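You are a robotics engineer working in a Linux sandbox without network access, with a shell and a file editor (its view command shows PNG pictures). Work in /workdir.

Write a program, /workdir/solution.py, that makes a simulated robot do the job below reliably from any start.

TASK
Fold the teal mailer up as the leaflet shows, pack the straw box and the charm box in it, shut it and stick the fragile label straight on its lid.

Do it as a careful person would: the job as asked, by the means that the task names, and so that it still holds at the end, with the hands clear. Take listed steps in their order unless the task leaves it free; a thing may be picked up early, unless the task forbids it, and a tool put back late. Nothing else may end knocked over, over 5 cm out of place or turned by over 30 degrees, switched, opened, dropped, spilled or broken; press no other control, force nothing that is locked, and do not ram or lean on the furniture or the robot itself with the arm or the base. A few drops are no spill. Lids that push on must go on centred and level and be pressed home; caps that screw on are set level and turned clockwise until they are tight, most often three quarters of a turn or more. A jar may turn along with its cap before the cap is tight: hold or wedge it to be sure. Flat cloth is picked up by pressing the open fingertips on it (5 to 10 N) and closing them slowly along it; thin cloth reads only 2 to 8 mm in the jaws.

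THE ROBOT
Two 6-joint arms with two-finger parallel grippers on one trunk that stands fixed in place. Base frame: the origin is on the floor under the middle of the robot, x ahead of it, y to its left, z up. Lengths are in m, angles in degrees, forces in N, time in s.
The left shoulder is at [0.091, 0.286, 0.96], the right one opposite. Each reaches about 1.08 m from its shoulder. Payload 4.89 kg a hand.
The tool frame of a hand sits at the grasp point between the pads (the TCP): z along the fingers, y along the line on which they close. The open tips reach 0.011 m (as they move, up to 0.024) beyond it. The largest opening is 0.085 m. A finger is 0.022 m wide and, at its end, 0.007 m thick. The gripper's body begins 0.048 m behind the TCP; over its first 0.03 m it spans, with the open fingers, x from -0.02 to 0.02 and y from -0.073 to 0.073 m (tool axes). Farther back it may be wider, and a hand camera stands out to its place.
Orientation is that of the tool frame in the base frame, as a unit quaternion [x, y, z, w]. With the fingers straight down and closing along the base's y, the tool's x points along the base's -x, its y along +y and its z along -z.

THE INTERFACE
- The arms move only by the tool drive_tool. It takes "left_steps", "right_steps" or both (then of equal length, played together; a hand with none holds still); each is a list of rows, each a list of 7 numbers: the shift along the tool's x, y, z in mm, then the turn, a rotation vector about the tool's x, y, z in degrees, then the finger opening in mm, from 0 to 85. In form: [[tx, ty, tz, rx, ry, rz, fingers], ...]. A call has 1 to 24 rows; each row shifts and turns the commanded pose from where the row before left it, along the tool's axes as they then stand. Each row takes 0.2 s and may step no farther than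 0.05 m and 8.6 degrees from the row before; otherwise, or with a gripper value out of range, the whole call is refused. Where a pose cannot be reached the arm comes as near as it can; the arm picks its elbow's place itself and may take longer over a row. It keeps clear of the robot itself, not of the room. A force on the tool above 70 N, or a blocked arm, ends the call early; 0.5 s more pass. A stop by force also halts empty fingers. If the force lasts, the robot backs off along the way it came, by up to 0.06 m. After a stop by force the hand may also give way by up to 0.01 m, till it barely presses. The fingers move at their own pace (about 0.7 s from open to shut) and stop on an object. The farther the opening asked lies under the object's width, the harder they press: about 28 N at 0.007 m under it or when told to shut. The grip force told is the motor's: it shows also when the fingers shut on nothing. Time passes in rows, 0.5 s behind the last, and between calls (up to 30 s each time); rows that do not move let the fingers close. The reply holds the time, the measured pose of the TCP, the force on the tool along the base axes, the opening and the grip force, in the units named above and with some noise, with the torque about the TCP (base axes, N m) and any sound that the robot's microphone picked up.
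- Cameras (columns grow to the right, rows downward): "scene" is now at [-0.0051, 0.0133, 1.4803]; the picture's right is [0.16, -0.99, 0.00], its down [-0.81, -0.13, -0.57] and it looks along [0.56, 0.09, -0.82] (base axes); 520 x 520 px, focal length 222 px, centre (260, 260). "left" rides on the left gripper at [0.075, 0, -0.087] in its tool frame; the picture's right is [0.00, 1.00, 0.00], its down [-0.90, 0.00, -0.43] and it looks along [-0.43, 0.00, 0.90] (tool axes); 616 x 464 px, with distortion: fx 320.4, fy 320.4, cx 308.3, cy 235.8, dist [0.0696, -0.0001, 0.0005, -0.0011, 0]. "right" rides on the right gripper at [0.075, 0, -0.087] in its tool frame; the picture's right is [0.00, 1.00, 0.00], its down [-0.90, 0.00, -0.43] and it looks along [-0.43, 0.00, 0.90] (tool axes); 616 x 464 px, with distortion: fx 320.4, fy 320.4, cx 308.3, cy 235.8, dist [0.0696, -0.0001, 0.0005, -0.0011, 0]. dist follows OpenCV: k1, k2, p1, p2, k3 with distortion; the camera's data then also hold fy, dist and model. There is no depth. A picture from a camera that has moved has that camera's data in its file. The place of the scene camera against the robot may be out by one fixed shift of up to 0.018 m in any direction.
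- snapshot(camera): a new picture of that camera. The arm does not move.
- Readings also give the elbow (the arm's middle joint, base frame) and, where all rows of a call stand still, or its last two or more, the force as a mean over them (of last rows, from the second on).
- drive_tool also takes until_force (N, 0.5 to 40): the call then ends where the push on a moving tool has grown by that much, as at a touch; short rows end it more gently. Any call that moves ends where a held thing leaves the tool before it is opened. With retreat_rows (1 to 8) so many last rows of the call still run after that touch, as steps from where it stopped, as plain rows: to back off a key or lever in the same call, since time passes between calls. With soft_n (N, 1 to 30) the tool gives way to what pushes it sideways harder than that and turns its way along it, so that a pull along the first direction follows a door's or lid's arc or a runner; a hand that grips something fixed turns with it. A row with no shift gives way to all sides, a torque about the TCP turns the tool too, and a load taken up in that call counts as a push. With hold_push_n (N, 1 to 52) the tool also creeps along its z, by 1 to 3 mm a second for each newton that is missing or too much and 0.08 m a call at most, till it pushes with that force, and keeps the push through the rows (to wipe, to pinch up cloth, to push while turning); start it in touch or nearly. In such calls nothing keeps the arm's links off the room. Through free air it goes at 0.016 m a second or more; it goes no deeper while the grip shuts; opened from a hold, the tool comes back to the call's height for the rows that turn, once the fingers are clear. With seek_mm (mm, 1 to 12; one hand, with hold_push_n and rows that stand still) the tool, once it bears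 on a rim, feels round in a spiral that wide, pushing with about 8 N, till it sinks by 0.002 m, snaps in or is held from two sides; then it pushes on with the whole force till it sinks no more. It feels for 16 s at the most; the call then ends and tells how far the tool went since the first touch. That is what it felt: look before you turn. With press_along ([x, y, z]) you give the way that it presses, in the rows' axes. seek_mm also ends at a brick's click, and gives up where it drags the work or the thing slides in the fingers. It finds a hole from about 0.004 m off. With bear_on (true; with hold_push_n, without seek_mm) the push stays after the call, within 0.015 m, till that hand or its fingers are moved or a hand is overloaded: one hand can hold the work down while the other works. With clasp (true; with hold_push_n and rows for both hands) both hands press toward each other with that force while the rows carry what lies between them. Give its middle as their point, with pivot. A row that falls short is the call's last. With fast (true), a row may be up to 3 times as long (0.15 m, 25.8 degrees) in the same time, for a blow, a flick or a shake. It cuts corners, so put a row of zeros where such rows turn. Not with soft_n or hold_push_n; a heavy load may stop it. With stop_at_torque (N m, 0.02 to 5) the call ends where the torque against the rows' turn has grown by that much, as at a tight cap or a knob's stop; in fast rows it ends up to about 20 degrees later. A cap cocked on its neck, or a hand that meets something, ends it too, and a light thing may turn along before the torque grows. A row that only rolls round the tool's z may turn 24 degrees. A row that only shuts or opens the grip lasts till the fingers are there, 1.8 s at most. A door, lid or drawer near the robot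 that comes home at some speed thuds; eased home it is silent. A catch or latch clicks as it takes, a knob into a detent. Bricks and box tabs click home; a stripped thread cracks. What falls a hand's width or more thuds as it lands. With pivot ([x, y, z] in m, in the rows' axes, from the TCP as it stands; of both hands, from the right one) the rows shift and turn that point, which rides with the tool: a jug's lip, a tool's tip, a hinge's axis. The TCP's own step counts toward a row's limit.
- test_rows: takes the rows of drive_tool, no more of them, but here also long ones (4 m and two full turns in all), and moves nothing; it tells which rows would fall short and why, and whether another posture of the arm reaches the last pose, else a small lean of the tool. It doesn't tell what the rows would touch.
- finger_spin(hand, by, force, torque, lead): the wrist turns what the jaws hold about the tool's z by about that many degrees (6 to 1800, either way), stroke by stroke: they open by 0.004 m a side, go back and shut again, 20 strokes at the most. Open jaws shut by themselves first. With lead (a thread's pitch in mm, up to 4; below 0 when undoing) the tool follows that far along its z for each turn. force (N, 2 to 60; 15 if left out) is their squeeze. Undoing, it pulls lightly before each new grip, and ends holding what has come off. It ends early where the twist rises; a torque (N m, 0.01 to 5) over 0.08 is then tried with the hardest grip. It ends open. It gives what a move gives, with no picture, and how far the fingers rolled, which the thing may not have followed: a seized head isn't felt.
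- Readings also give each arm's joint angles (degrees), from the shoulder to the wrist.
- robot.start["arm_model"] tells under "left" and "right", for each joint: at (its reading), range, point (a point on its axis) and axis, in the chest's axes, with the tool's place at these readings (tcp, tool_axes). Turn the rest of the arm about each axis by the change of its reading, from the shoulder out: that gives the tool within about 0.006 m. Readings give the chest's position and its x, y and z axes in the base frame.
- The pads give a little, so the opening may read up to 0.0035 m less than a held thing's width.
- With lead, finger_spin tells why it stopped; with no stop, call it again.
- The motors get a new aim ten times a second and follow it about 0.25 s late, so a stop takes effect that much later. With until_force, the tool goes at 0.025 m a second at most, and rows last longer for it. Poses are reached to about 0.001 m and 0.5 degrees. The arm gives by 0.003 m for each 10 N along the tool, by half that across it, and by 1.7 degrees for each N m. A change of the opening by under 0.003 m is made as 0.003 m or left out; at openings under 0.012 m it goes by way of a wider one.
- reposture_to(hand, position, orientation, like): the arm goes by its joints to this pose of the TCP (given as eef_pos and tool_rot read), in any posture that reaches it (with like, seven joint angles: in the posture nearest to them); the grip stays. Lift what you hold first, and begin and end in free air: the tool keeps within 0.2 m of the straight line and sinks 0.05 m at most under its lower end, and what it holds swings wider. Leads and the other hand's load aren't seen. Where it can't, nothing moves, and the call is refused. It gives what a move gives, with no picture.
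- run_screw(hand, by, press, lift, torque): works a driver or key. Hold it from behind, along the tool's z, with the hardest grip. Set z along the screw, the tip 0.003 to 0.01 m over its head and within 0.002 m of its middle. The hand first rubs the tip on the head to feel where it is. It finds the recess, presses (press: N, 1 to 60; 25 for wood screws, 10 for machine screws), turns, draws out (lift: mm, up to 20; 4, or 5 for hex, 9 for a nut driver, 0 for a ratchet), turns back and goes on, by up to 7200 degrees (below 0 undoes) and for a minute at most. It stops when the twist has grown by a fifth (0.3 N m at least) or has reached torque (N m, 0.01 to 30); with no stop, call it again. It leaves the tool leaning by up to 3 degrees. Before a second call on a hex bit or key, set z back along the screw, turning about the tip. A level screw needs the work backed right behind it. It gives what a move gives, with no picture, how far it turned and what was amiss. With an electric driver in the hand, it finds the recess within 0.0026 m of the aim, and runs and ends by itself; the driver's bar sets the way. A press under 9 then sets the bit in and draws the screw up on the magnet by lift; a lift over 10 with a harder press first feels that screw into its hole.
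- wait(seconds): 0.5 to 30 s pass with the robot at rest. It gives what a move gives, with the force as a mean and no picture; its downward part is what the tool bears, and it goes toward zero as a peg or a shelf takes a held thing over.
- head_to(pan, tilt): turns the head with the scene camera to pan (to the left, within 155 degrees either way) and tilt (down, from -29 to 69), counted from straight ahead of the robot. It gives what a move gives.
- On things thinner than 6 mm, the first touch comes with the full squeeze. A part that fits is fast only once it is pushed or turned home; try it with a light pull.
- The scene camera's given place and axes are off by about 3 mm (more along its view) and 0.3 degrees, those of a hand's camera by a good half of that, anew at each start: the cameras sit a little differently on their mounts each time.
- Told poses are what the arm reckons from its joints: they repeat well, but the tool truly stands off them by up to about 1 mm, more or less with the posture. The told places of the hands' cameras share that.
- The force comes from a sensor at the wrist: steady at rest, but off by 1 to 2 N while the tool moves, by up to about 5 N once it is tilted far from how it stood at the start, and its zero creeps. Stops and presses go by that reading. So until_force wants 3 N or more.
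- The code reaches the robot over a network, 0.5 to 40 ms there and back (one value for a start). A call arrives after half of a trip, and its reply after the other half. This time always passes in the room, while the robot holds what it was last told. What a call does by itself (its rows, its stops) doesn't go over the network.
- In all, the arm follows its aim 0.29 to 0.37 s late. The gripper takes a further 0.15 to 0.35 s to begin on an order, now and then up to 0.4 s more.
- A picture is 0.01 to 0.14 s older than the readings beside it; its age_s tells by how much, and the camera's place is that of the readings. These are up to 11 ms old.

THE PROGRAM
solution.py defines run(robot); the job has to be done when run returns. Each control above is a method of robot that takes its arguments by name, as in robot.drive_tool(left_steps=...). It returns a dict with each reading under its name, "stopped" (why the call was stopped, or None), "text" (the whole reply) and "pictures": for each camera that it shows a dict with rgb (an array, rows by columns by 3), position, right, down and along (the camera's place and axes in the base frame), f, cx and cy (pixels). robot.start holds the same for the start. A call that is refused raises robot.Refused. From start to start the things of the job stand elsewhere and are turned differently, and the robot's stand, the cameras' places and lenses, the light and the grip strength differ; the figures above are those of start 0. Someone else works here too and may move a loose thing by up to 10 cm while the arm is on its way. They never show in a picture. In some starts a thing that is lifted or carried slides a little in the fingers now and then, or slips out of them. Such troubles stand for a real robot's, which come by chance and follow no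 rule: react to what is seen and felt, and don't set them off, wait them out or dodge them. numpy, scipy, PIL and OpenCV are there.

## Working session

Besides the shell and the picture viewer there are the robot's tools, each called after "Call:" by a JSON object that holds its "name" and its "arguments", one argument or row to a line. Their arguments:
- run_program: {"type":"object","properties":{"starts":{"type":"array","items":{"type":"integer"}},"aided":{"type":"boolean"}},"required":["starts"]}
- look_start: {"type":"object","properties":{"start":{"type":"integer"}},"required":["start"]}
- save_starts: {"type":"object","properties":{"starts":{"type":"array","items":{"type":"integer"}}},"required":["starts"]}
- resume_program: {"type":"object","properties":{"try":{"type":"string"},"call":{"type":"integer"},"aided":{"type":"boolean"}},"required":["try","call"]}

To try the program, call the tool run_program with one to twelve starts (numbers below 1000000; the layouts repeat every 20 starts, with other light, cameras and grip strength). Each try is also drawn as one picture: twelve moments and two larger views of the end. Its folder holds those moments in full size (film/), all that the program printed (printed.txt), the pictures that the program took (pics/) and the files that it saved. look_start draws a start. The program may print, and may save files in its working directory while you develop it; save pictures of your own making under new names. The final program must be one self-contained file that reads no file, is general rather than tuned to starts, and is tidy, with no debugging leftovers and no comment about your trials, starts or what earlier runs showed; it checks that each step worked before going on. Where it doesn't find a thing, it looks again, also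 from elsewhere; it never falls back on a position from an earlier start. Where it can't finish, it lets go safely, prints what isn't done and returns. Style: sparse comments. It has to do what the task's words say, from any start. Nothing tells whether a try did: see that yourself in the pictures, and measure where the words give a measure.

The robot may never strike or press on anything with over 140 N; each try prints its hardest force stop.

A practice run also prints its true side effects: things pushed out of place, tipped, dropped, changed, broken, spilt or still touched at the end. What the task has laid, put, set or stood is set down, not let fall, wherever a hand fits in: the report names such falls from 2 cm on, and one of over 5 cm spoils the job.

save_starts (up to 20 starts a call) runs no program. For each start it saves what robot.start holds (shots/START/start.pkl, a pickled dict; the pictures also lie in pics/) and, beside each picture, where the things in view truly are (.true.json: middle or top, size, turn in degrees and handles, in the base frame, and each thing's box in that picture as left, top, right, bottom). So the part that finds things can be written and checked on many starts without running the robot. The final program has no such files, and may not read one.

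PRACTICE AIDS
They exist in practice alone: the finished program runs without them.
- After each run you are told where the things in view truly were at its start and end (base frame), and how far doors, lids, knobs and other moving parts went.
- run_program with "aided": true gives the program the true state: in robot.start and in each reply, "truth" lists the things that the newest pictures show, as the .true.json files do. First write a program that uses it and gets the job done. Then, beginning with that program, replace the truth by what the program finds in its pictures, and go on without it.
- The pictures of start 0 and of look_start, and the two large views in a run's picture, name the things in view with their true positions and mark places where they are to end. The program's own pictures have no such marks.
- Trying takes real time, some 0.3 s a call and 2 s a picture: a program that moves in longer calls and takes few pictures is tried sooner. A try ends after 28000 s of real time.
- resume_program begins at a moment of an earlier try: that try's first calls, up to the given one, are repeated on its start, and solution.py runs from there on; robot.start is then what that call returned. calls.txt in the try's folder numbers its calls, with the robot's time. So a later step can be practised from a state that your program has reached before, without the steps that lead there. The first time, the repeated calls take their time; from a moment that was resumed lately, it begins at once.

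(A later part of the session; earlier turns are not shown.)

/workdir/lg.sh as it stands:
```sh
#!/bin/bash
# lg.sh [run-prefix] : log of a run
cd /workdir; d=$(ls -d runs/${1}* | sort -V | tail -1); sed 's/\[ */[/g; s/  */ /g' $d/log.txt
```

```bash
cd /workdir && cat src/f_fold.py src/g_pack.py src/h_main.py
```

```text
def wedge(crease, angles, offsets, depths, leans):
    """Waypoints by fold angle for a finger that leans to the front and has its face on the panel's free edge."""
    def at(angle, gap=0):
        offset, depth, lean = (np.interp(angle, angles, values) for values in (offsets, depths, leans))
        axes = leaning(lean, 0)
        radius = crease.reach - depth * sin(min(angle + lean, 90)) + 11 * cos(angle + lean)
        return crease.behind(angle, radius, offset, axes) + crease.axes(angle)[0] * (gap - 1.5 * (angle < 40)), axes, 0
    return at


def break_back(job):
    """Holds the back wall down and lifts the floor by the overhanging front, so that the lid stands up a little."""
    at = wedge(Crease((0, 66.5, 1.5), -Y, 198, 104), (0, 60), (30, 30), (15, 15), (30, 15))
    axes = leaning(30, -90)
    job.go({"left": ((-25, 98, 120), axes, 35), "right": moved(at(0, 15), 120 * Z)})
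    job.hold("left", (25, 98), axes, 35, 25, lean=-4 * Y)
    job.go({"right": [moved(at(0, 15), 25 * Z), at(0, 15)]}, step=25)
    job.go({"right": [at(0, 5), at(0), *arc(at, 0, 20, 3), *arc(at, 20, 62, 7)]})
    job.rig.wait(4)
    job.go({"right": [*arc(at, 62, 22), at(18, 25), ((70, -150, 150), UPRIGHT, 0), perch("right")]})
    job.let_go("left")
    job.park()
    hold_floor(job)


def hold_floor(job):
    if "right" not in job.ways_out:
        axes = leaning(44, 25)
        job.go({"right": ((75, -46, 160), axes, 20)})
        job.hold("right", (75, -46), axes, 20, 20, above=70)


def raise_back(job):
    """Gets a finger under the tuck flap from the side and swings the lid over."""
    crease, start = Crease((0, 66.5, 1.5), Y, 253, 93), job.angle("back") - 8

    def at(angle, gap=0):
        radius, azimuth, offset = (np.interp(angle, (17, 50, 100), v) for v in ((226, 220, 212), (62, 90, 90), (82, 78, 75)))
        axes = leaning(45, -azimuth)
        return crease.behind(angle, radius, -offset, axes, gap), axes, 0

    hold_floor(job)
    job.go({"left": ((-220, 170, 200), leaning(30, -70), 0)})
    job.go({"left": [moved(at(start, 3), vec(-90, 0, 70)), moved(at(start, 3), -45 * X), at(start, 3)]}, step=25)
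    job.go({"left": arc(at, start, 132, 7)})
    job.rig.wait(5)
    job.go({"left": [*arc(at, 132, 66), moved(at(62), -160 * X), perch("left")]})
    job.let_go("right")
    job.park()


def fold_front(job):
    """Folds the front wall far past upright, as card springs back by nearly half."""
    at = wedge(Crease((0, -66.5, 1.5), -Y, 65.5, 104), (0, 60, 80, 115, 160),
               (28, 28, 40, 62, 62), (15, 15, 16, 18, 14), (28, 20, 20, 25, 25))
    axes = leaning(30, -90)
    job.go({"left": ((-20, 0, 140), axes, 0), "right": moved(at(0, 15), 140 * Z)})
    job.hold("left", (10, 28), axes, 0, 28, lean=-5 * Y)
    job.go({"right": [moved(at(0, 15), 25 * Z), at(0, 15)]}, step=25)
    job.go({"right": [at(0, 5), at(0), *arc(at, 0, 30, 5), *arc(at, 30, 130)]})
    job.go({"right": arc(at, 130, 163, 4)})
    job.rig.wait(6)
    job.go({"right": [*arc(at, 163, 85, 20), moved(at(80), -15 * Y), moved(at(80), vec(0, -15, 100)), perch("right")]})
    job.let_go("left")
    job.park()


def fold_back(job):
    """Tips the lid forward from behind, slides down to the back wall and folds that far past upright."""
    crease, start = Crease((0, 66.5, 1.5), Y, 253, 93), job.angle("back") - 8
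    axes, holder = leaning(0, -180), leaning(6, 90)

    def at(angle, radius, gap=0):
        return crease.behind(angle, radius, 0, axes, gap), axes, 0

    job.go({"right": ((222, -10, 150), holder, 70), "left": ((-120, -20, 300), leaning(0, -90), 0)})
    job.hold("right", (220, 0), holder, 70, 28)
    behind = at(start, 238, 3)
    job.go({"left": [((0, 60, 300), axes, 0), ((0, behind[0][1], 300), axes, 0), behind]})
    job.go({"left": [at(*key) for key in ramp([(start, 238), (130, 225), (130, 232), (130, 52)], (7, 17))]})
    job.go({"left": [at(angle, 52) for angle in ramp([130, 163], 4.2)]})
    job.rig.wait(6)
    job.go({"left": [*(at(*key) for key in ramp([(163, 52), (130, 52), (125, 232), (80, 232)], (10, 90))),
                     at(78, 232, 10), at(78, 300, 10), ((-150, 60, 300), leaning(0, -120), 0)]})
    job.let_go("right")
    job.park()


def hold_front(job, hand):
    if hand in job.ways_out:
        return
    if job.ways_out:
        job.let_go(OTHER[hand])
        job.park()
        job.look()
    tilt = turn(X, 90 - job.angle("front"))
    point, axes = vec(SIGN[hand] * 45, -66.5, 1.5) + tilt @ (36 * Z), tilt @ leaning(25, SIGN[hand] * 90)
    job.pinch(hand, [(point + up * Z, axes, 36) for up in (120, 45, 10, 0)], CARD)
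    point, axes = vec(SIGN[hand] * 45, -66.2, 33.5), turn(X, -0.5) @ leaning(25, SIGN[hand] * 90)
    job.go({hand: (point, axes, 0)})
    job.ways_out[hand][0] = job.frame.pose(point + 4 * Z, axes, 0)


def fold_ear(job, hand, wall):
    """Sweeps an ear in with a fingertip while the other hand holds the front wall."""
    g, end = SIGN[hand], -1 if wall == "front" else 1
    crease = Crease((g * 104.8, end * 66.5, 1.5), g * X, 63, 70, -end * Y)
    hold_front(job, OTHER[hand])

    def at(angle, radius, height, right, front, gap=0):
        axes = tool(g * right, front)
        return crease.behind(angle, radius, height, axes, gap), axes, 0

    if wall == "front":
        keys = [(-42, 46, 30, 0, 10), (0, 46, 30, 0, 10), (90, 46, 32, 0, 0), (163, 50, 30, 0, 0)]
        first = at(*keys[0], gap=6)
        job.go({hand: [moved(first, 120 * Z), moved(first, 15 * Z), first]})
    else:
        keys = [(-42, 52, 16, 35, 0), (0, 54, 15, 35, 5), (30, 54, 16, 32, 15), (90, 50, 24, 18, 22), (125, 50, 22, 6, 24),
                (168, 52, 14, 0, 24)]
        first = at(*keys[0], gap=6)
        job.go({hand: [((g * 235, 20, 150), first[1], 0), moved(first, vec(g * 70, 0, 85)), moved(first, vec(g * 12, 0, 15)), first]})
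    path = [at(*key) for key in ramp(keys, (10, 9, 9, 7, 7))]
    job.go({hand: path})
    job.rig.wait(5)
    job.go({hand: [*path[-2:-7:-2], moved(path[-6], 50 * Z), moved(path[-6], vec(0, -end * 20, 110)), perch(hand)]})


def tuck_point(job, x, depth):
    """The point of the standing tuck flap that lies so far under its top edge, and the flap's tilt."""
    index = NAMES.index("tuck")
    point = job.frame.local(job.card.rots[index] @ vec(x, 320 - depth, 0) + job.card.shifts[index])
    return point, turn(X, job.angle("back", "lid", "tuck") - 90)


def hold_tuck(job, hand):
    g = SIGN[hand]
    point, tilt = tuck_point(job, g * 40, 33)
    axes = tilt @ leaning(25, g * 90)
    job.pinch(hand, [(vec(g * 200, 0, 290), axes, 45), (point - 90 * axes[:, 2] + 10 * Z, axes, 45),
                     (point - 45 * axes[:, 2], axes, 45), (point, axes, 45)], CARD)


def set_back(job, hand, angle):
    """Takes the lid by its top and leans the back wall to that angle."""
    hold_tuck(job, hand)
    hinge, swing = job.frame.world((0, 66.5, 1.5)), angle - job.angle("back")

    def swung(pose, part=1):
        rot = turn(job.frame.axes[:, 0], swing * part)
        return hinge + rot @ (pose[0] - hinge), rot @ pose[1], pose[2]

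    way_out = job.ways_out[hand]
    job.drive({hand: [swung(way_out[0], part) for part in np.linspace(0, 1, 5)]})
    job.rig.wait(2)
    job.ways_out[hand] = [swung(pose) for pose in way_out[:-1]] + way_out[-1:]
    job.let_go(hand)
    job.park()


def hold_side(job, hand):
    if hand in job.ways_out:
        return
    if job.ways_out:
        job.let_go(OTHER[hand])
        job.park()
        job.look()
    job.pinch(hand, [(vec(SIGN[hand] * 105, 0, up), UPRIGHT, 26) for up in (150, 80, 38)], 9.7)


def pry(job, hand, y):
    """Lifts the flat inner wall by pushing on its cut edge and swinging that up."""
    g = SIGN[hand]
    axes, crease = leaning(0, g * 90), Crease((g * 177, y, 0), g * X, 66.5, 61)
    level = 0

    def at(angle, bite):
        return crease.base + (crease.reach - bite) * crease.axes(angle)[0] + 11 * crease.out + level * Z, axes, 0

    beside = at(0, -7)
    job.go({hand: [moved(beside, up * Z) for up in (100, 20, 4)]})
    zero = job.force(hand)
    job.go({hand: [moved(beside, up * Z) for up in (1, -1)]})
    level = np.clip(((job.force(hand) - zero)[2] - 1) / 2.5 - 1, -2.5, 2)
    bite = 4
    job.go({hand: [at(0, b) for b in (-3, 0, 2, bite)]})
    for _ in range(4):
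        push = (job.force(hand) - zero) @ crease.out
        if push > 10:
            break
        bite += min(4, (11 - push) / 1.8)
        job.go({hand: at(0, bite)})
    job.go({hand: [*arc(lambda a: at(a, bite), 0, 16, 2.7), *arc(lambda a: at(a, bite), 16, 55, 5.6)]})
    job.rig.wait(3)
    job.go({hand: [*arc(lambda a: at(a, bite), 55, 30, 9), at(30, -4), at(27, -14), moved(at(30, -14), 70 * Z), perch(hand)]})


def roll_side(job, hand):
    """Stands the outer wall up, then rolls the inner wall over the ears between the open jaws and squeezes."""
    g, y = SIGN[hand], -5

    def under(outer, inner, radius, gap=0):
        axes, mirror = tool(g * 45), vec(g, 1, 1)
        rot, shift = spread({"right outer": outer, "right top": inner / 4})["right top"]
        crease = Crease(mirror * (rot @ vec(180, 0, 0) + shift), mirror * rot[:, 0], 63.5, 61, mirror * rot[:, 2])
        return crease.behind(inner * 3 / 4, radius, y, axes, gap), axes, 0

    def astride(top, inner, radius, opening=None):
        total = top + inner
        lean = min(45, (180 - total) / 2)
        normal, across, back = vec(cos(total), sin(total)), vec(cos(lean), -sin(lean)), vec(sin(lean), cos(lean))
        touch = vec(108.3, 66.5) + 6.7 * vec(-sin(top), cos(top)) + radius * vec(-sin(total), cos(total)) + 1.5 * normal
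        if opening is None:
            opening = max(9.7, (109.8 - touch[0]) / cos(lean)) if total >= 90 else 31
        touch -= min(0, -3.8 * across @ normal, (2 * back - 7.5 * across) @ normal) * normal
        x, z = touch + opening / 2 * across
        return vec(g * x, y, z), tool(g * lean), opening

    def jaws(opening, z, lean=0, wall=109.8):
        return vec(g * (wall - opening / 2), y, z), tool(g * lean), opening

    start = min(24, job.angle(*(f"{hand} {part}" for part in ("outer", "top", "inner"))) + 1)
    first = under(0, start, 52, 2)
    job.go({hand: [moved(first, vec(g * 45, 0, 80)), moved(first, vec(g * 35, 0, 5)), first]})
    job.go({hand: [under(*key) for key in ramp([(0, start, 52), (8, 36, 48), (45, 42, 42), (90, 43, 30)], (6, 6, 9))]})
    job.go({hand: [astride(8, 35, *key) for key in ramp([(30, 0), (14, 31)], (4, 8))[1:]]})
    keys = [(8, 35, 14), (50, 40, 14), (90, 40, 14), (72, 48, 30), (72, 50, 46), (72, 86, 46)]
    for leg in zip(keys, keys[1:]):
        job.go({hand: [astride(*key) for key in ramp(leg, (6, 6, 4))[1:]]})
    job.go({hand: [jaws(27, 24, 3), jaws(28.5, 24, -4, 112.4)]})
    job.go({hand: [jaws(opening, 26.8 - opening / 10, -4, 112.4) for opening in (25, 22, 19, 16, 13)]})
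    job.go({hand: [(*jaws(9.7, 25)[:2], 0)] * 2})
    job.rig.grip(hand, 13)


def seat_side(job, hand):
    """Presses the wall's top down with the palm and squeezes, until both tabs click into the floor."""
    axes, x = tool(front=33), SIGN[hand] * 105.3
    clicks = job.rig.clicks
    job.go({hand: ((x, 30, 24), axes, 13)})
    for depth in (0, -4, -7):
        job.go({hand: [((x, 30, z), axes, 13) for z in np.linspace(18, depth, 5)]})
        job.rig.grip(hand, 0)
        job.rig.grip(hand, 10.2)
        if job.rig.clicks >= clicks + 2:
            break
    job.go({hand: [((x, 30, 20), axes, 16), ((x, 30, 22), axes, 26), ((x, 0, 75), axes, 26), ((x, -30, 130), axes, 26), perch(hand)]})


def fold_wing(job, hand):
    """Sweeps a lid wing in with a fingertip while the other hand holds the lid's top."""
    g = SIGN[hand]
    hold_tuck(job, OTHER[hand])
    crease = Crease((g * 97.3, job.frame.local(job.card.outlines()[NAMES.index("lid")].mean(0))[1], 140), g * X, 56.7, 50, -Y)

    def at(angle, radius, front, gap=0):
        axes = tool(g * 35, front)
        return crease.behind(angle, radius, 0, axes, gap), axes, 0

    path = [at(*key) for key in ramp([(-10, 44, 0), (90, 44, 0), (130, 46, 5), (168, 48, 10)], (10, 9, 7))]
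    first = at(-10, 44, 0, 6)
    job.go({hand: [((g * 250, 30, 190), first[1], 0), moved(first, vec(g * 80, 0, 40)), moved(first, vec(g * 30, 0, 10)), first]})
    job.go({hand: path})
    job.rig.wait(6)
    job.go({hand: [*path[-2:-10:-2], moved(path[-10], vec(g * 30, 0, 10)), perch(hand, 260)]})
    job.let_go(OTHER[hand])
    job.park(260)


def fold_tuck(job):
    """Presses on the tuck flap's top edge with a flat fingertip until it buckles forward, and folds it down."""
    hinge, start = tuck_point(job, 0, 58.8)[0], job.angle("back", "lid", "tuck") - 90

    def at(angle, gap=0, lid=0):
        if angle < 90:
            reach = vec(0, -58.8 * sin(angle), 58.8 * cos(angle) + 1.5 * sin(angle))
        else:
            reach = vec(0, -11 - 47 * sin(angle), 47 * cos(angle) + 1.5)
        return hinge + reach + vec(0, -129.7 * sin(lid), 129.7 * (cos(lid) - 1) + gap), UPRIGHT, 0

    job.go({"right": [((150, 10, 290), UPRIGHT, 0), at(start, 25), at(start, 3)]})
    opening = [(0, 0, 0), (0, -3, 0), (3, -3, 2), (6, -3, 4), (10, -3, 5), (16, -2, 4), (21, -2, 3), (26, -2, 2), (31, -2, 1)]
    job.go({"right": [at(max(angle, start), gap, lid) for angle, gap, lid in opening]})
    job.go({"right": arc(at, max(start, 30), 118, 7.5)})
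    job.rig.wait(5)
    job.go({"right": [*arc(at, 118, 60, 20), at(60, 30), perch("right", 260)]})


def shut(job):
    """Steers the tuck flap inside the front wall in the V of the open jaws, with a fingertip behind the box as a stop."""
    axes, stop = tool(-45), vec(-88, 80, 22)
    way_in = [(vec(-250, 60, 150), axes, 0), (stop + (-50, 12, 30), axes, 0), (stop + 12 * Y, axes, 0), (stop, axes, 0)]
    job.go({"left": way_in})
    job.ways_out["left"] = [job.frame.pose(*w) for w in way_in[::-1]]
    hinge, opening = vec(-70, 66.5, 66.5), 50

    def die(lid, tuck, lean):
        along, across = vec(0, sin(lean), -cos(lean)), vec(0, cos(lean), sin(lean))
        knee = hinge + 129.7 * vec(0, -sin(lid), cos(lid)) + 1.5 / cos(tuck / 2) * vec(0, cos(lid + tuck / 2), sin(lid + tuck / 2))
        rear, front = np.tan(np.radians([lid - lean, 180 - lid - tuck + lean]))
        depth = opening / (rear + front)
        return knee + depth * along + (depth * rear - opening / 2) * across, turn(X, lean) @ leaning(0, 90), opening

    def press(lid, lean=0):
        touch = hinge + 84.7 * vec(0, -sin(lid), cos(lid)) + 1.5 * vec(0, cos(lid), sin(lid))
        return touch - opening / 2 * vec(0, cos(lean), sin(lean)), turn(X, lean) @ leaning(0, 90), opening

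    first = die(0, 91, 0)
    job.go({"right": [((100, 20, 280), first[1], opening), *(moved(first, vec(0, 2, up)) for up in (65, 35))]})
    job.go({"right": [moved(first, vec(0, 2, 15)), moved(first, 2 * Y), moved(die(0, 102, 0), Y)]})
    keys = [(0, 102, 0), (30, 100, 0), (55, 112, 20), (62, 115, 25), (69, 114, 25)]
    for leg in zip(keys, keys[1:]):
        job.go({"right": [die(*key) for key in ramp(leg, 4)[1:]]})
    job.go({"right": [press(*key) for key in ((69, 20), (70, 12), (72, 5), (76, 0))]})
    job.go({"right": [press(lid) for lid in (80, 84, 88, 90, 92, 94)]})
    job.rig.wait(8)
    job.go({"right": [press(lid) for lid in (90, 85, 80, 70, 55)]})
    job.let_go("left")
    job.park()


def hover(job, hand, name, waypoints):
    """Goes to where the thing lies and looks at it from there, till it is found where it was thought to be."""
    for _ in range(4):
        before = job.things[name]
        job.go({hand: waypoints}, before)
        frame = spot(job, name, [job.view(hand)]) or search(job, hand, name)
        if np.linalg.norm(frame.origin - before.origin) < 15 and abs(wrap(frame.yaw - before.yaw, 180)) < 12:
            return frame
        job.drive({hand: job.rig.shifted(hand, 40 * Z)})
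    raise Failed(f"the {name} does not lie still")


def search(job, hand, name):
    g, last = SIGN[hand], Frame((*job.things[name].origin[:2], job.frame.origin[2]), -90)
    for x, y in ((0, 40), (0, -60), (g * 100, 120), (-g * 130, 0)):
        job.go({hand: ((x, y, 280), UPRIGHT, 0)}, last)
        frame = spot(job, name, [job.view(hand)]) or spot(job, name, [job.view("scene")])
        if frame:
            job.things[name] = frame
            return Frame(frame.origin + 1000 * Z, frame.yaw) if frame.origin is None else frame
    raise Failed(f"the {name} was not found")


def pack(job, name, azimuth, width, place):
    """Takes a box by the sides that are `width` apart and sets it down on the mailer's floor."""
    hand, rig = "left", job.rig
    axes, wide = leaning(0, azimuth), min(85, width + 28)
    frame = hover(job, hand, name, [((0, 0, 150), axes, wide), ((0, 0, 70), axes, wide)])
    job.go({hand: [((0, 0, 50), axes, wide), ((0, 0, 28), axes, wide)]}, frame)
    job.go({hand: ((0, 0, 7), axes, wide)}, frame, until_force=8)

    def held(where, *point):
        return *where.pose(point, axes, width)[:2], width - 8

    job.drive({hand: [held(frame, 0, 0, 7)] * 2})
    if abs(rig.opening(hand) - width) > 4:
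        raise Failed(f"the {name} is not in the jaws")
    x, y = place
    job.drive({hand: [held(frame, 0, 0, 30), held(frame, 0, 0, 95), held(job.frame, -150, y - 40, 95),
                      held(job.frame, x, y - 20, 95), held(job.frame, x, y - 3, 80)]}, carrying=True)
    job.drive({hand: [held(job.frame, x, y - 3, 35), held(job.frame, x, y, 18), held(job.frame, x, y, 10)]}, step=20, carrying=True)
    rig.grip(hand, width + 7)
    job.go({hand: [((x, y - 2, 35), axes, width + 7), ((x, y - 4, 90), axes, width + 7), ((x - 10, y - 30, 120), axes, width + 7)]})


def nudge(job):
    """Pushes the straw box toward the back wall to make room in front of it."""
    job.go({"left": [((-8, -45, 120), UPRIGHT, 45), ((-8, -45, 80), UPRIGHT, 45)]})
    job.go({"left": [((-8, -45, 30), UPRIGHT, 45), ((-8, -45, 8), UPRIGHT, 45)]})
    job.go({"left": ((-8, -3, 8), UPRIGHT, 45)}, step=8)
    job.go({"left": [((-8, -12, 8), UPRIGHT, 45), ((-8, -20, 110), UPRIGHT, 45)]})


def stick_label(job):
    rig, hand = job.rig, "right"
    axes = leaning(60, 90, -90)
    frame = hover(job, hand, "label", [((0, 20, 130), UPRIGHT, 0)])

    def at(opening=0, out=0, shift=(0, 0, 0)):
        return vec(15, -36, 0.5) + shift - (14 + out) * axes[:, 2], axes, opening

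    job.go({hand: [((80, -60, 125), leaning(20, 90, -90), 42), at(46, 70, (0, -15, 10)), at(46, 35)]}, frame)
    job.go({hand: at(46)}, frame, step=10)
    job.go({hand: [at(opening) for opening in (25, 12, 0, 0)]}, frame)
    job.go({hand: [at(0, -0.5), at(shift=3 * Z), at(shift=25 * Z)]}, frame, step=4, carrying=True)
    job.go({hand: [at(shift=70 * Z), at(shift=(0, -10, 80))]}, frame, step=10, carrying=True)
    top, presser = 67, leaning(25, -90)

    def over(angle, opening=0, out=0, up=0):
        return vec(-25 + 60 * cos(angle), -36, top + 60 * sin(angle) + up) - (14 + out) * axes[:, 2], axes, opening

    job.go({hand: over(40, up=30), "left": ((-70, 0, 190), presser, 0)}, carrying=True)
    job.go({hand: [over(40, up=10), *arc(over, 40, 0, 5)]}, step=6, carrying=True)
    job.go({"left": [((8, 0, top + up), presser, 0) for up in (40, 10, 4, 0)]})
    job.go({hand: [over(0, 9, up=3)] * 2 + [over(0, 9, out, 3) for out in (10, 25, 50)] + [perch(hand)]})
    job.go({"left": [((8, 0, top + 30), presser, 0), ((-70, 0, 190), presser, 0)]})


def fold_to(job, joint, step, likely, least, scan, **others):
    job.ensure(f"the {joint} is not folded", step, lambda: job.angle(joint) >= least, {joint: (likely, *scan), **others})


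def bring_to_edge(job):
    for _ in range(3):
        job.ensure("the mailer is not at the table's edge", lambda: slide(job), lambda: in_place(job), tries=4)
        if calibrate(job):
            return
    raise Failed("the cameras do not agree")


def stand_walls(job):
    def ears(wall):
        return {f"{hand} {wall} ear": (-28, -50, 10) for hand in HANDS}

    fold_to(job, "back", lambda: break_back(job), 25, 15, (0, 40))
    fold_to(job, "back", lambda: raise_back(job), 67, 55, (0, 80))
    fold_to(job, "front", lambda: fold_front(job), 91, 84, (0, 105), **ears("front"))
    fold_to(job, "back", lambda: fold_back(job), 91, 80, (55, 105), **ears("back"))


def fold_ears(job):
    for hand in ("right", "left"):
        for wall in ("front", "back"):
            fold_to(job, f"{hand} {wall} ear", lambda: fold_ear(job, hand, wall), 94, 84, (-45, 120))


def fold_sides(job):
    for _ in range(3):
        if not 83.5 < job.angle("back") < 88.5:
            set_back(job, "left", 86)
            job.look({"back": (86, 75, 98)})
    for hand in HANDS:
        def lift():
            (hold_front if hand == "left" else hold_side)(job, OTHER[hand])
            pry(job, hand, -53 if hand == "left" else 0)

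        def roll():
            roll_side(job, hand)
            seat_side(job, hand)

        fold_to(job, f"{hand} inner", lift, 22, 13, (0, 50))
        clicks = job.rig.clicks
        job.ensure(f"the {hand} side is not locked", roll, lambda: job.rig.clicks >= clicks + 2,
                   {f"{hand} outer": (90, 0, 95), f"{hand} top": (85, 0, 100), f"{hand} inner": (94, 0, 110)}, tries=1)
    job.let_go("left")
    job.park()
    job.look()


def pack_boxes(job):
    pack(job, "straw box", -90, 45, (-8, -6))
    nudge(job)
    pack(job, "charm box", 0, 70, (0, -22))
    job.park(260)
    job.look()


def fold_lid_flaps(job):
    for hand in ("right", "left"):
        fold_to(job, f"{hand} wing", lambda: fold_wing(job, hand), 98, 88, (0, 120))
    fold_to(job, "tuck", lambda: fold_tuck(job), 67, 55, (0, 90))


def shut_lid(job):
    job.ensure("the lid is not shut", lambda: shut(job), lambda: job.angle("lid") > 86, {"lid": (91, 0, 95), "tuck": (88, 50, 110)}, tries=1)


def label_lid(job):
    stick_label(job)
    job.park()
    job.look()


STAGES = [("finding the things", survey), ("squaring the mailer up", bring_to_edge), ("front and back wall", stand_walls),
          ("ears", fold_ears), ("side walls", fold_sides), ("packing", pack_boxes), ("wings and tuck flap", fold_lid_flaps),
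          ("shutting", shut_lid), ("label", label_lid)]


def run(robot):
    job = Job(robot)
    for _, stage in STAGES:
        stage(job)
```

```bash
cd /workdir && cat dev/trace.py tools/lib.py build.sh && ./lg.sh 057 | tail -70 && ls runs | tail -5 && ls runs/057*
```

```text
# ---- development tracing ----
import json, pickle, sys, time, traceback
np.set_printoptions(suppress=True, linewidth=220, precision=1)
_TN = {'front wall': 'front', 'back wall': 'back', 'lid': 'lid', 'tuck flap': 'tuck'}
for _s in HANDS:
    _TN.update({_s + ' outer wall': _s + ' outer', _s + ' wall top': _s + ' top', _s + ' inner wall': _s + ' inner', _s + ' lid wing': _s + ' wing', _s + ' front ear': _s + ' front ear', _s + ' back ear': _s + ' back ear'})
_log = open('log.txt', 'w')
def _say(*a): print(*a, file=_log, flush=True)
def _short(n): return ''.join(w[0] for w in n.split()) if ' ' in n else n[0].upper()
class Dbg:
    def __init__(s, robot):
        s.r = robot; s.start = robot.start; s.truth = {}; s.seen = []; s.n = 0; s.Refused = robot.Refused; s.clock = 0; s.fresh = {}; s.note(robot.start)
    def note(s, rep):
        tr = rep.get('truth'); s.clock = rep.get('clock', s.clock)
        if tr:
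            s.seen = tr
            for t in tr: s.truth[t['name']] = t; s.fresh[t['name']] = s.n
        for l in rep.get('text', '').split('\n'):
            if l and not l.startswith(('taken', 'clock', 'left_', 'right_', 'chest', 'head', 'left joints', 'right joints', 'stops so far', 'hardest press')) and 'changed by as much' not in l: _say('   >>', s.n, l[:160])
        return rep
    def __getattr__(s, k):
        f = getattr(s.r, k)
        def g(**kw):
            s.n += 1; rep = f(**kw)
            return s.note(rep) if k != 'test_rows' else rep
        return g
    def angles(s, age=0): return {v: s.truth['teal mailer ' + k]['now'] for k, v in _TN.items() if s.fresh.get('teal mailer ' + k, -99) >= s.n - age}
    def pose(s, f, age=0):
        if s.fresh.get('teal mailer', -99) < s.n - age: return ''
        m = s.truth['teal mailer']; return '%s %.0f t%g' % (np.round(f.local(1000 * vec(*m['centre']))).astype(int), wrap(m['yaw'] - f.yaw), m['tilt'])
_J = []
def _where():
    fs = [f for f in traceback.extract_stack()[:-2] if f.name not in ('go', 'drive', 'move', 'grip', 'ensure', 'step', '<lambda>', '_move', '_look')]
    return '%s:%d' % (fs[-1].name, fs[-1].lineno)
def _state(tag):
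    j = _J[0]; r = j.rig.robot
    _say('#%d %s |' % (r.n, tag), ' '.join('%s%s%s w%.0f' % (h[0], np.round(j.frame.local(j.rig.tip(h))).astype(int), np.round(j.force(h)).astype(int), j.rig.opening(h)) for h in HANDS), '|', r.pose(j.frame), ' '.join('%s=%.0f' % (_short(k), v) for k, v in sorted(r.angles().items()) if abs(v) > 1.5))
_m0, _w0, _l0, _i0, _v0 = Rig.move, Rig.wait, Job.look, Job.__init__, Job.view
def _move(s, *a, **k):
    ok = _m0(s, *a, **k); _state(_where() + ('' if ok else ' STOPPED')); return ok
def _wait(s, *a, **k): _w0(s, *a, **k); _state('wait')
def _init(s, robot): _i0(s, robot); _J[:] = [s]; s.shots = []
def _view(s, camera, picture=None):
    picture = picture or s.rig.picture(camera)
    hands = [(s.rig.tip(h), s.rig.pose(h)[1], s.rig.opening(h)) for h in HANDS]
    s.shots.append(dict(n=s.rig.robot.n, camera=camera, picture={**picture, 'rgb': cv2.imencode('.png', picture['rgb'])[1]}, hands=hands, mount=s.mounts[camera].copy(), truth=dict(s.rig.robot.truth), frame=(s.frame.origin, s.frame.yaw), angles=dict(s.card.angles)))
    return _v0(s, camera, picture)
def _look(s, expected=None, *a, **k):
    r = s.rig.robot; n = len(s.shots); t = time.process_time(); before = s.frame
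    try: out = _l0(s, expected, *a, **k)
    finally:
        for x in s.shots[n:]: x['expected'] = expected; x['look'] = n
    T = r.angles(4); sup = [s.card.support([v]) for v in out.values()]
    _say('#%d LOOK %s moved %s %.1f err %s sup %s %.1fs |' % (r.n, _where(), before.local(s.frame.origin)[:2], s.frame.yaw - before.yaw, r.pose(s.frame, 4), ['%d/%d' % (x.sum(), len(x)) for x in sup], time.process_time() - t),
         ' '.join('%s=%.0f%s' % (_short(k), v, '(%.0f)' % T[k] if k in T and abs(T[k] - v) > 1.5 else '') for k, v in sorted(s.card.angles.items()) if abs(v) > 1.5 or abs(T.get(k, 0)) > 1.5))
    s.saves[r.n] = dict(frame=(list(s.frame.origin), s.frame.yaw), angles={k: float(v) for k, v in s.card.angles.items()}, edge=s.edge and float(s.edge), mounts={k: list(v) for k, v in s.mounts.items()}, things={k: (list(v.origin), v.yaw) for k, v in s.things.items()}, aim={h: [np.asarray(x).tolist() for x in a] for h, a in s.rig.aim.items()}, ways={h: [[np.asarray(x).tolist() for x in p] for p in w] for h, w in s.ways_out.items()})
    return out
Rig.move, Rig.wait, Job.look, Job.__init__, Job.view, Job.saves = _move, _wait, _look, _init, _view, {}
def restore(robot, d):
    j = Job(robot); j.card = Card(Frame(*d['frame']), d['angles']); j.edge = d['edge']
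    for k, v in d['mounts'].items(): j.mounts[k][:] = v
    j.things = {k: Frame(*v) for k, v in d['things'].items()}
    j.ways_out = {h: [(np.array(p[0]), np.array(p[1]), p[2]) for p in w] for h, w in d['ways'].items()}
    j.rig.aim = {h: (np.array(p[0]), np.array(p[1]), p[2]) for h, p in d['aim'].items()}
    return j
_run0 = run
def run(robot):
    robot = Dbg(robot)
    try: (globals().get('resumed') or _run0)(robot)
    except Failed as e: print('FAILED', e, 'at call', robot.n); _say(traceback.format_exc())
    finally:
        if _J:
            j = _J[0]; pickle.dump(j.shots, open('shots.pkl', 'wb')); json.dump(j.saves, open('saves.json', 'w')); _say('mounts', j.mounts)
import sys,json,pickle,time,glob
src=''.join(open('/workdir/src/'+f).read() for f in ('a_core.py','b_card.py','c_sight.py'))
exec(src)
from PIL import Image
np.set_printoptions(suppress=True,precision=1,linewidth=200)
def hands_of(d):
    out=[]
    for h in HANDS:
        R=Rotation.from_quat(d[h+'_tool_rot']).as_matrix(); o=1000*d[h+'_gripper_width']; out.append((1000*vec(*d[h+'_eef_pos'])+R[:,2]*tip_length(o),R,o))
    return out
def truth(s):
    T={}
    for c in ('scene','left','right'):
        for t in json.load(open(f'/workdir/shots/{s}/pics/000_{c}.true.json'))['things']: T[t['name']]=t
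    return T
def load(f,mount=None,opening=0):
    p=json.load(open(f.replace('.png','.json'))); p['rgb']=np.array(Image.open(f).convert('RGB')); hands=[]
    if 'dist' in p:
        A=np.column_stack([p[k] for k in ('right','down','along')]); R=A@np.array([[0,-.903,-.429],[1,0,0],[0,-.429,.903]]).T
        hands=[(1000*vec(*p['position'])-R@vec(75,0,-87-tip_length(opening)),R,opening)]
    return View(p,np.zeros(6) if mount is None else mount,hands)
def draw(view,card,scale=1):
    im=np.clip(view.rgb*(0.6+0.4*view.clear[...,None]),0,255).astype('u1'); im=cv2.resize(im,None,fx=scale,fy=scale,interpolation=cv2.INTER_CUBIC)
    _,_,px,n=card.edges(view)
    if len(px):
        ok=view.steps(px,n,2)[0].max(1)>0.3
        for p,o in zip(px,ok): cv2.circle(im,tuple(int(v) for v in ((p+0.5)*scale-0.5)*16),16,(255,255,0) if o else (255,0,0),-1,cv2.LINE_AA,4)
    return im
def sheet(ims,cols,out='/workdir/view/a.png'):
    h=max(i.shape[0] for i in ims); w=max(i.shape[1] for i in ims); W=np.zeros((h*((len(ims)+cols-1)//cols),w*cols,3),'u1')
    for k,i in enumerate(ims): W[k//cols*h:k//cols*h+i.shape[0],k%cols*w:k%cols*w+i.shape[1]]=i
    Image.fromarray(W).save(out)
#!/bin/bash
cd /workdir; cat "$@" > solution.py; python3 -m py_compile solution.py
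#48 LOOK fold_to:1203 moved [0.4 -0.2] 0.0 err [1 -1 1] -0 t0 sup ['210/211', '144/150', '35/51'] 1.1s | B=25
#49 raise_back:845 | l[-218 170 200][0 0 1] w0 r[74 -45 10][1 -1 25] w20 | [1 -1 1] -0 t0 B=25
#50 raise_back:846 | l[-80 294 31][-2 3 1] w0 r[74 -46 10][0 -1 25] w20 | [1 -1 1] -0 t0 B=20 L=-2
#51 raise_back:847 | l[-75 -67 167][-1 2 1] w0 r[74 -45 10][1 0 25] w20 | [1 0 2] -0 t0 B=126 L=8 T=2
#52 wait | l[-75 -67 167][-1 2 0] w0 r[74 -45 10][0 0 25] w20 | [1 0 1] -0 t0 B=126 L=8 T=2
#53 raise_back:849 | l[-204 -54 201][0 0 1] w0 r[74 -45 10][0 0 25] w20 | [1 0 1] -0 t0 B=67
#54 let_go:639 | l[-204 -54 200][0 0 0] w0 r[75 -46 150][-2 2 5] w25 | [1 0 1] -0 t0 B=67
#55 park:589 | l[-204 -54 200][0 0 0] w0 r[206 -55 199][0 1 2] w0 | [1 0 1] -0 t0 
#58 LOOK fold_to:1203 moved [0.3 0.4] -0.5 err [1 0 1] 0 t0 sup ['252/255', '128/134', '128/132'] 1.3s | B=68(67)
#59 fold_front:859 | l[-19 0 140][-1 1 0] w0 r[28 -148 122][-1 0 3] w0 | [1 0 1] 0 t0 B=67
#60 hold:619 | l[11 27 13][-1 2 1] w0 r[28 -148 122][-1 0 3] w0 | [1 0 1] 0 t0 B=67
#61 hold:624 | l[12 28 7][-7 -5 24] w0 r[28 -149 122][-1 0 3] w0 | [1 0 1] 0 t0 B=67
#62 hold:626 | l[12 28 7][-2 2 24] w0 r[28 -149 122][-1 0 4] w0 | [1 0 1] 0 t0 B=67
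#63 fold_front:861 | l[12 28 7][-1 2 25] w0 r[28 -149 -18][-1 0 4] w0 | [1 0 1] 0 t0 B=67
#64 fold_front:862 | l[12 28 7][-1 2 25] w0 r[61 -48 37][-3 -4 4] w0 | [1 0 1] 0 t0 B=67 F=127
#65 fold_front:863 | l[12 29 7][-2 5 23] w0 r[62 -33 22][1 -15 15] w0 | [2 1 1] 0 t0 B=67 F=149 lfe=-34 rfe=-34
#66 wait | l[11 29 7][-1 5 24] w0 r[61 -31 19][-1 -8 9] w0 | [2 1 1] 0 t0 B=67 F=153 lfe=-53 rfe=-53
#67 fold_front:865 | l[11 29 7][-2 4 24] w0 r[205 -55 200][-1 1 2] w0 | [2 1 1] 0 t0 B=67 F=90 lfe=-27 rfe=-27
#68 let_go:639 | l[11 27 148][0 1 0] w0 r[205 -55 200][0 2 2] w0 | [1 1 1] 0 t0 B=66 F=90 lfe=-27 rfe=-27
#69 park:589 | l[-204 -54 200][-1 1 0] w0 r[205 -55 200][0 2 2] w0 | [1 1 1] 0 t0 lfe=-27 rfe=-27
#72 LOOK fold_to:1203 moved [0.4 0.8] 0.4 err [1 0 1] -0 t0 sup ['280/287', '107/126', '121/133'] 1.7s | B=68 F=90 lfe=-27 rfe=-27
#73 fold_back:878 | l[-119 -20 300][0 0 1] w0 r[222 -10 150][0 0 0] w71 | [1 0 1] -0 t0 F=90 rfe=-27
#74 hold:619 | l[-119 -20 300][0 -1 1] w0 r[220 -1 9][0 1 1] w71 | [1 0 1] -0 t0 B=66 F=90 rfe=-27
#75 hold:624 | l[-119 -21 300][0 -1 1] w0 r[219 0 3][1 -2 25] w73 | [1 0 2] -0 t0 B=66 F=90 rfe=-27
#76 hold:626 | l[-119 -21 300][0 -1 1] w0 r[219 0 3][1 -2 27] w73 | [1 0 2] -0 t0 B=66 F=90 rfe=-27
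#77 fold_back:881 | l[2 208 195][1 0 0] w0 r[219 0 3][1 -2 28] w73 | [1 0 2] -0 t0 B=66 rfe=-27
#78 fold_back:882 | l[1 41 48][1 2 3] w0 r[219 0 3][1 -1 27] w73 | [1 0 2] -0 t0 B=129 F=90 rfe=-27
#79 fold_back:883 | l[1 25 36][-1 13 30] w0 r[219 0 3][1 -2 27] w73 | [0 -2 1] 1 t0 B=145 F=90 lbe=-15 rbe=-15 rfe=-27
#80 wait | l[1 19 27][1 5 10] w0 r[219 0 3][0 -2 27] w73 | [0 -2 1] 1 t0 B=156 F=89 lbe=-56 L=-4 rbe=-56 rfe=-27
#82 fold_back:885 | l[-148 60 301][1 0 1] w0 r[219 0 3][1 -2 27] w73 | [0 -2 2] 1 t0 B=92 F=89 rbe=-26 rfe=-27
#83 let_go:639 | l[-148 61 301][1 0 1] w0 r[220 0 144][0 1 0] w75 | [0 -2 1] 1 t0 B=92 rbe=-26 rfe=-27
#84 park:589 | l[-205 -54 200][-1 0 0] w0 r[205 -55 200][0 2 2] w0 | [0 -2 1] 1 t0 lfe=-27 rfe=-27
#87 LOOK fold_to:1203 moved [-0.2 -2.1] 0.6 err [1 0 1] 0 t0 sup ['278/290', '121/140', '124/142'] 1.4s | B=93(92) F=90 lbe=-27 lfe=-27 rbe=-27 rfe=-27
#88 pinch:631 | l[-45 -66 48][-1 0 1] w36 r[205 -55 200][-1 2 1] w0 | [1 0 1] 0 t0 B=92 F=89 lbe=-26 lfe=-27 rfe=-27
#89 pinch:632 | l[-45 -67 38][-1 0 1] w36 r[204 -55 200][-1 2 1] w0 | [1 0 1] 0 t0 B=92 F=89 lbe=-26 lfe=-27 rfe=-27
#90 pinch:634 | l[-45 -66 37][-2 0 8] w3 r[204 -55 200][-1 2 1] w0 | [1 0 2] -1 t0 B=91 F=90 lbe=-26 lfe=-27 rfe=-27
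#91 hold_front:902 | l[-45 -66 37][2 -1 9] w3 r[205 -55 200][-1 2 2] w0 | [1 0 2] -1 t0 B=90 F=90 lbe=-26 lfe=-27 rfe=-27
#92 fold_ear:919 | l[-45 -66 37][1 1 8] w3 r[125 -113 31][0 0 2] w0 | [1 0 1] -1 t0 B=90 F=90 lfe=-27 rfe=-27
#93 fold_ear:926 | l[-45 -66 37][-1 0 5] w3 r[61 -39 31][1 1 0] w0 | [1 0 2] -1 t0 B=89 F=90 lfe=-27 rbe=-26 rfe=163
#94 wait | l[-45 -66 37][1 1 6] w3 r[61 -39 31][0 1 0] w0 | [2 0 2] -1 t0 B=89 F=90 lfe=-27 rbe=-26 rfe=163
#95 fold_ear:928 | l[-45 -66 37][-2 0 8] w3 r[204 -55 200][-1 2 1] w0 | [2 0 2] -1 t0 B=89 F=90 lbe=-26 lfe=-27 rfe=96
#98 LOOK fold_to:1203 moved [0.7 0.4] -0.4 err [1 0 2] -0 t0 sup ['202/207', '14/15', '86/103'] 1.3s | B=91(89) F=91 lbe=-27 lfe=-27 rbe=-27 rfe=-5(96)
#99 fold_ear:919 | l[-45 -67 37][2 0 7] w3 r[125 -114 31][0 0 2] w0 | [1 0 2] -0 t0 B=89 F=90 lfe=-27 rbe=-26 rfe=96
#100 fold_ear:926 | l[-45 -67 37][2 1 7] w3 r[60 -39 31][0 2 0] w0 | [1 0 2] -0 t0 B=89 F=90 lfe=-27 rbe=-26 rfe=164
#101 wait | l[-45 -67 37][1 0 7] w3 r[60 -39 31][0 2 -1] w0 | [1 0 2] -0 t0 B=89 F=90 lfe=-27 rbe=-26 rfe=164
#102 fold_ear:928 | l[-45 -67 37][0 2 6] w3 r[205 -55 200][0 2 1] w0 | [0 0 2] -0 t0 B=89 F=90 lfe=-27 rfe=98
#105 LOOK fold_to:1203 moved [0.2 -0.1] -0.1 err [1 0 2] -0 t0 sup ['203/208', '12/15', '90/105'] 1.0s | B=91(89) F=90 lbe=-27 lfe=-27 rbe=-26 rfe=-5(98)
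#106 fold_ear:919 | l[-45 -67 37][1 1 8] w3 r[125 -114 31][0 0 1] w0 | [1 0 2] -0 t0 B=89 F=90 lfe=-27 rbe=-26 rfe=98
#107 fold_ear:926 | l[-45 -67 37][2 1 7] w3 r[60 -39 31][0 1 -1] w0 | [1 0 2] -0 t0 B=89 F=90 lfe=-27 rbe=-26 rfe=164
#108 wait | l[-45 -67 36][0 1 8] w3 r[60 -39 31][0 1 0] w0 | [1 0 2] -0 t0 B=89 F=90 lfe=-27 rbe=-26 rfe=163
#109 fold_ear:928 | l[-45 -67 36][0 0 7] w3 r[204 -55 200][0 2 1] w0 | [1 0 1] -0 t0 B=89 F=90 lfe=-27 rfe=98
#112 LOOK fold_to:1203 moved [-0.3 -0.1] -0.0 err [1 0 2] -0 t0 sup ['203/208', '15/15', '90/105'] 1.1s | B=91(89) F=90 lbe=-27 lfe=-27 rbe=-26 rfe=-5(98)
Traceback (most recent call last):
 File "solution.py", line 1356, in run
 try: (globals().get('resumed') or _run0)(robot)
 ~~~~~~~~~~~~~~~~~~~~~~~~~~~~~~~~~~~^^^^^^^
 File "solution.py", line 1285, in run
 stage(job)
 ~~~~~^^^^^
 File "solution.py", line 1227, in fold_ears
 fold_to(job, f"{hand} {wall} ear", lambda: fold_ear(job, hand, wall), 94, 84, (-45, 120))
 ~~~~~~~^^^^^^^^^^^^^^^^^^^^^^^^^^^^^^^^^^^^^^^^^^^^^^^^^^^^^^^^^^^^^^^^^^^^^^^^^^^^^^^^^^
 File "solution.py", line 1203, in fold_to
 job.ensure(f"the {joint} is not folded", step, lambda: job.angle(joint) >= least, {joint: (likely, *scan), **others})
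 ~~~~~~~~~~^^^^^^^^^^^^^^^^^^^^^^^^^^^^^^^^^^^^^^^^^^^^^^^^^^^^^^^^^^^^^^^^^^^^^^^^^^^^^^^^^^^^^^^^^^^^^^^^^^^^^^^^^^^
 File "solution.py", line 668, in ensure
 raise Failed(f"{what} ({trouble})")
<run_path>.Failed: the right front ear is not folded (it did not stay)

mounts {'scene': array([4.1, 5. , -2.6, -0.1, 0.1, 0.1]), 'left': array([-0.3, 0.1, -3.7, -0.2, -0. , 0.2]), 'right': array([-0.3, -0.4, -0.6, -0.1, 0.2, -0.1])}
053_start2
054_start10
055_start10
056_start10
057_start10
calls.txt
film
film.png
log.txt
pics
printed.txt
saves.json
shots.pkl
solution.py
```

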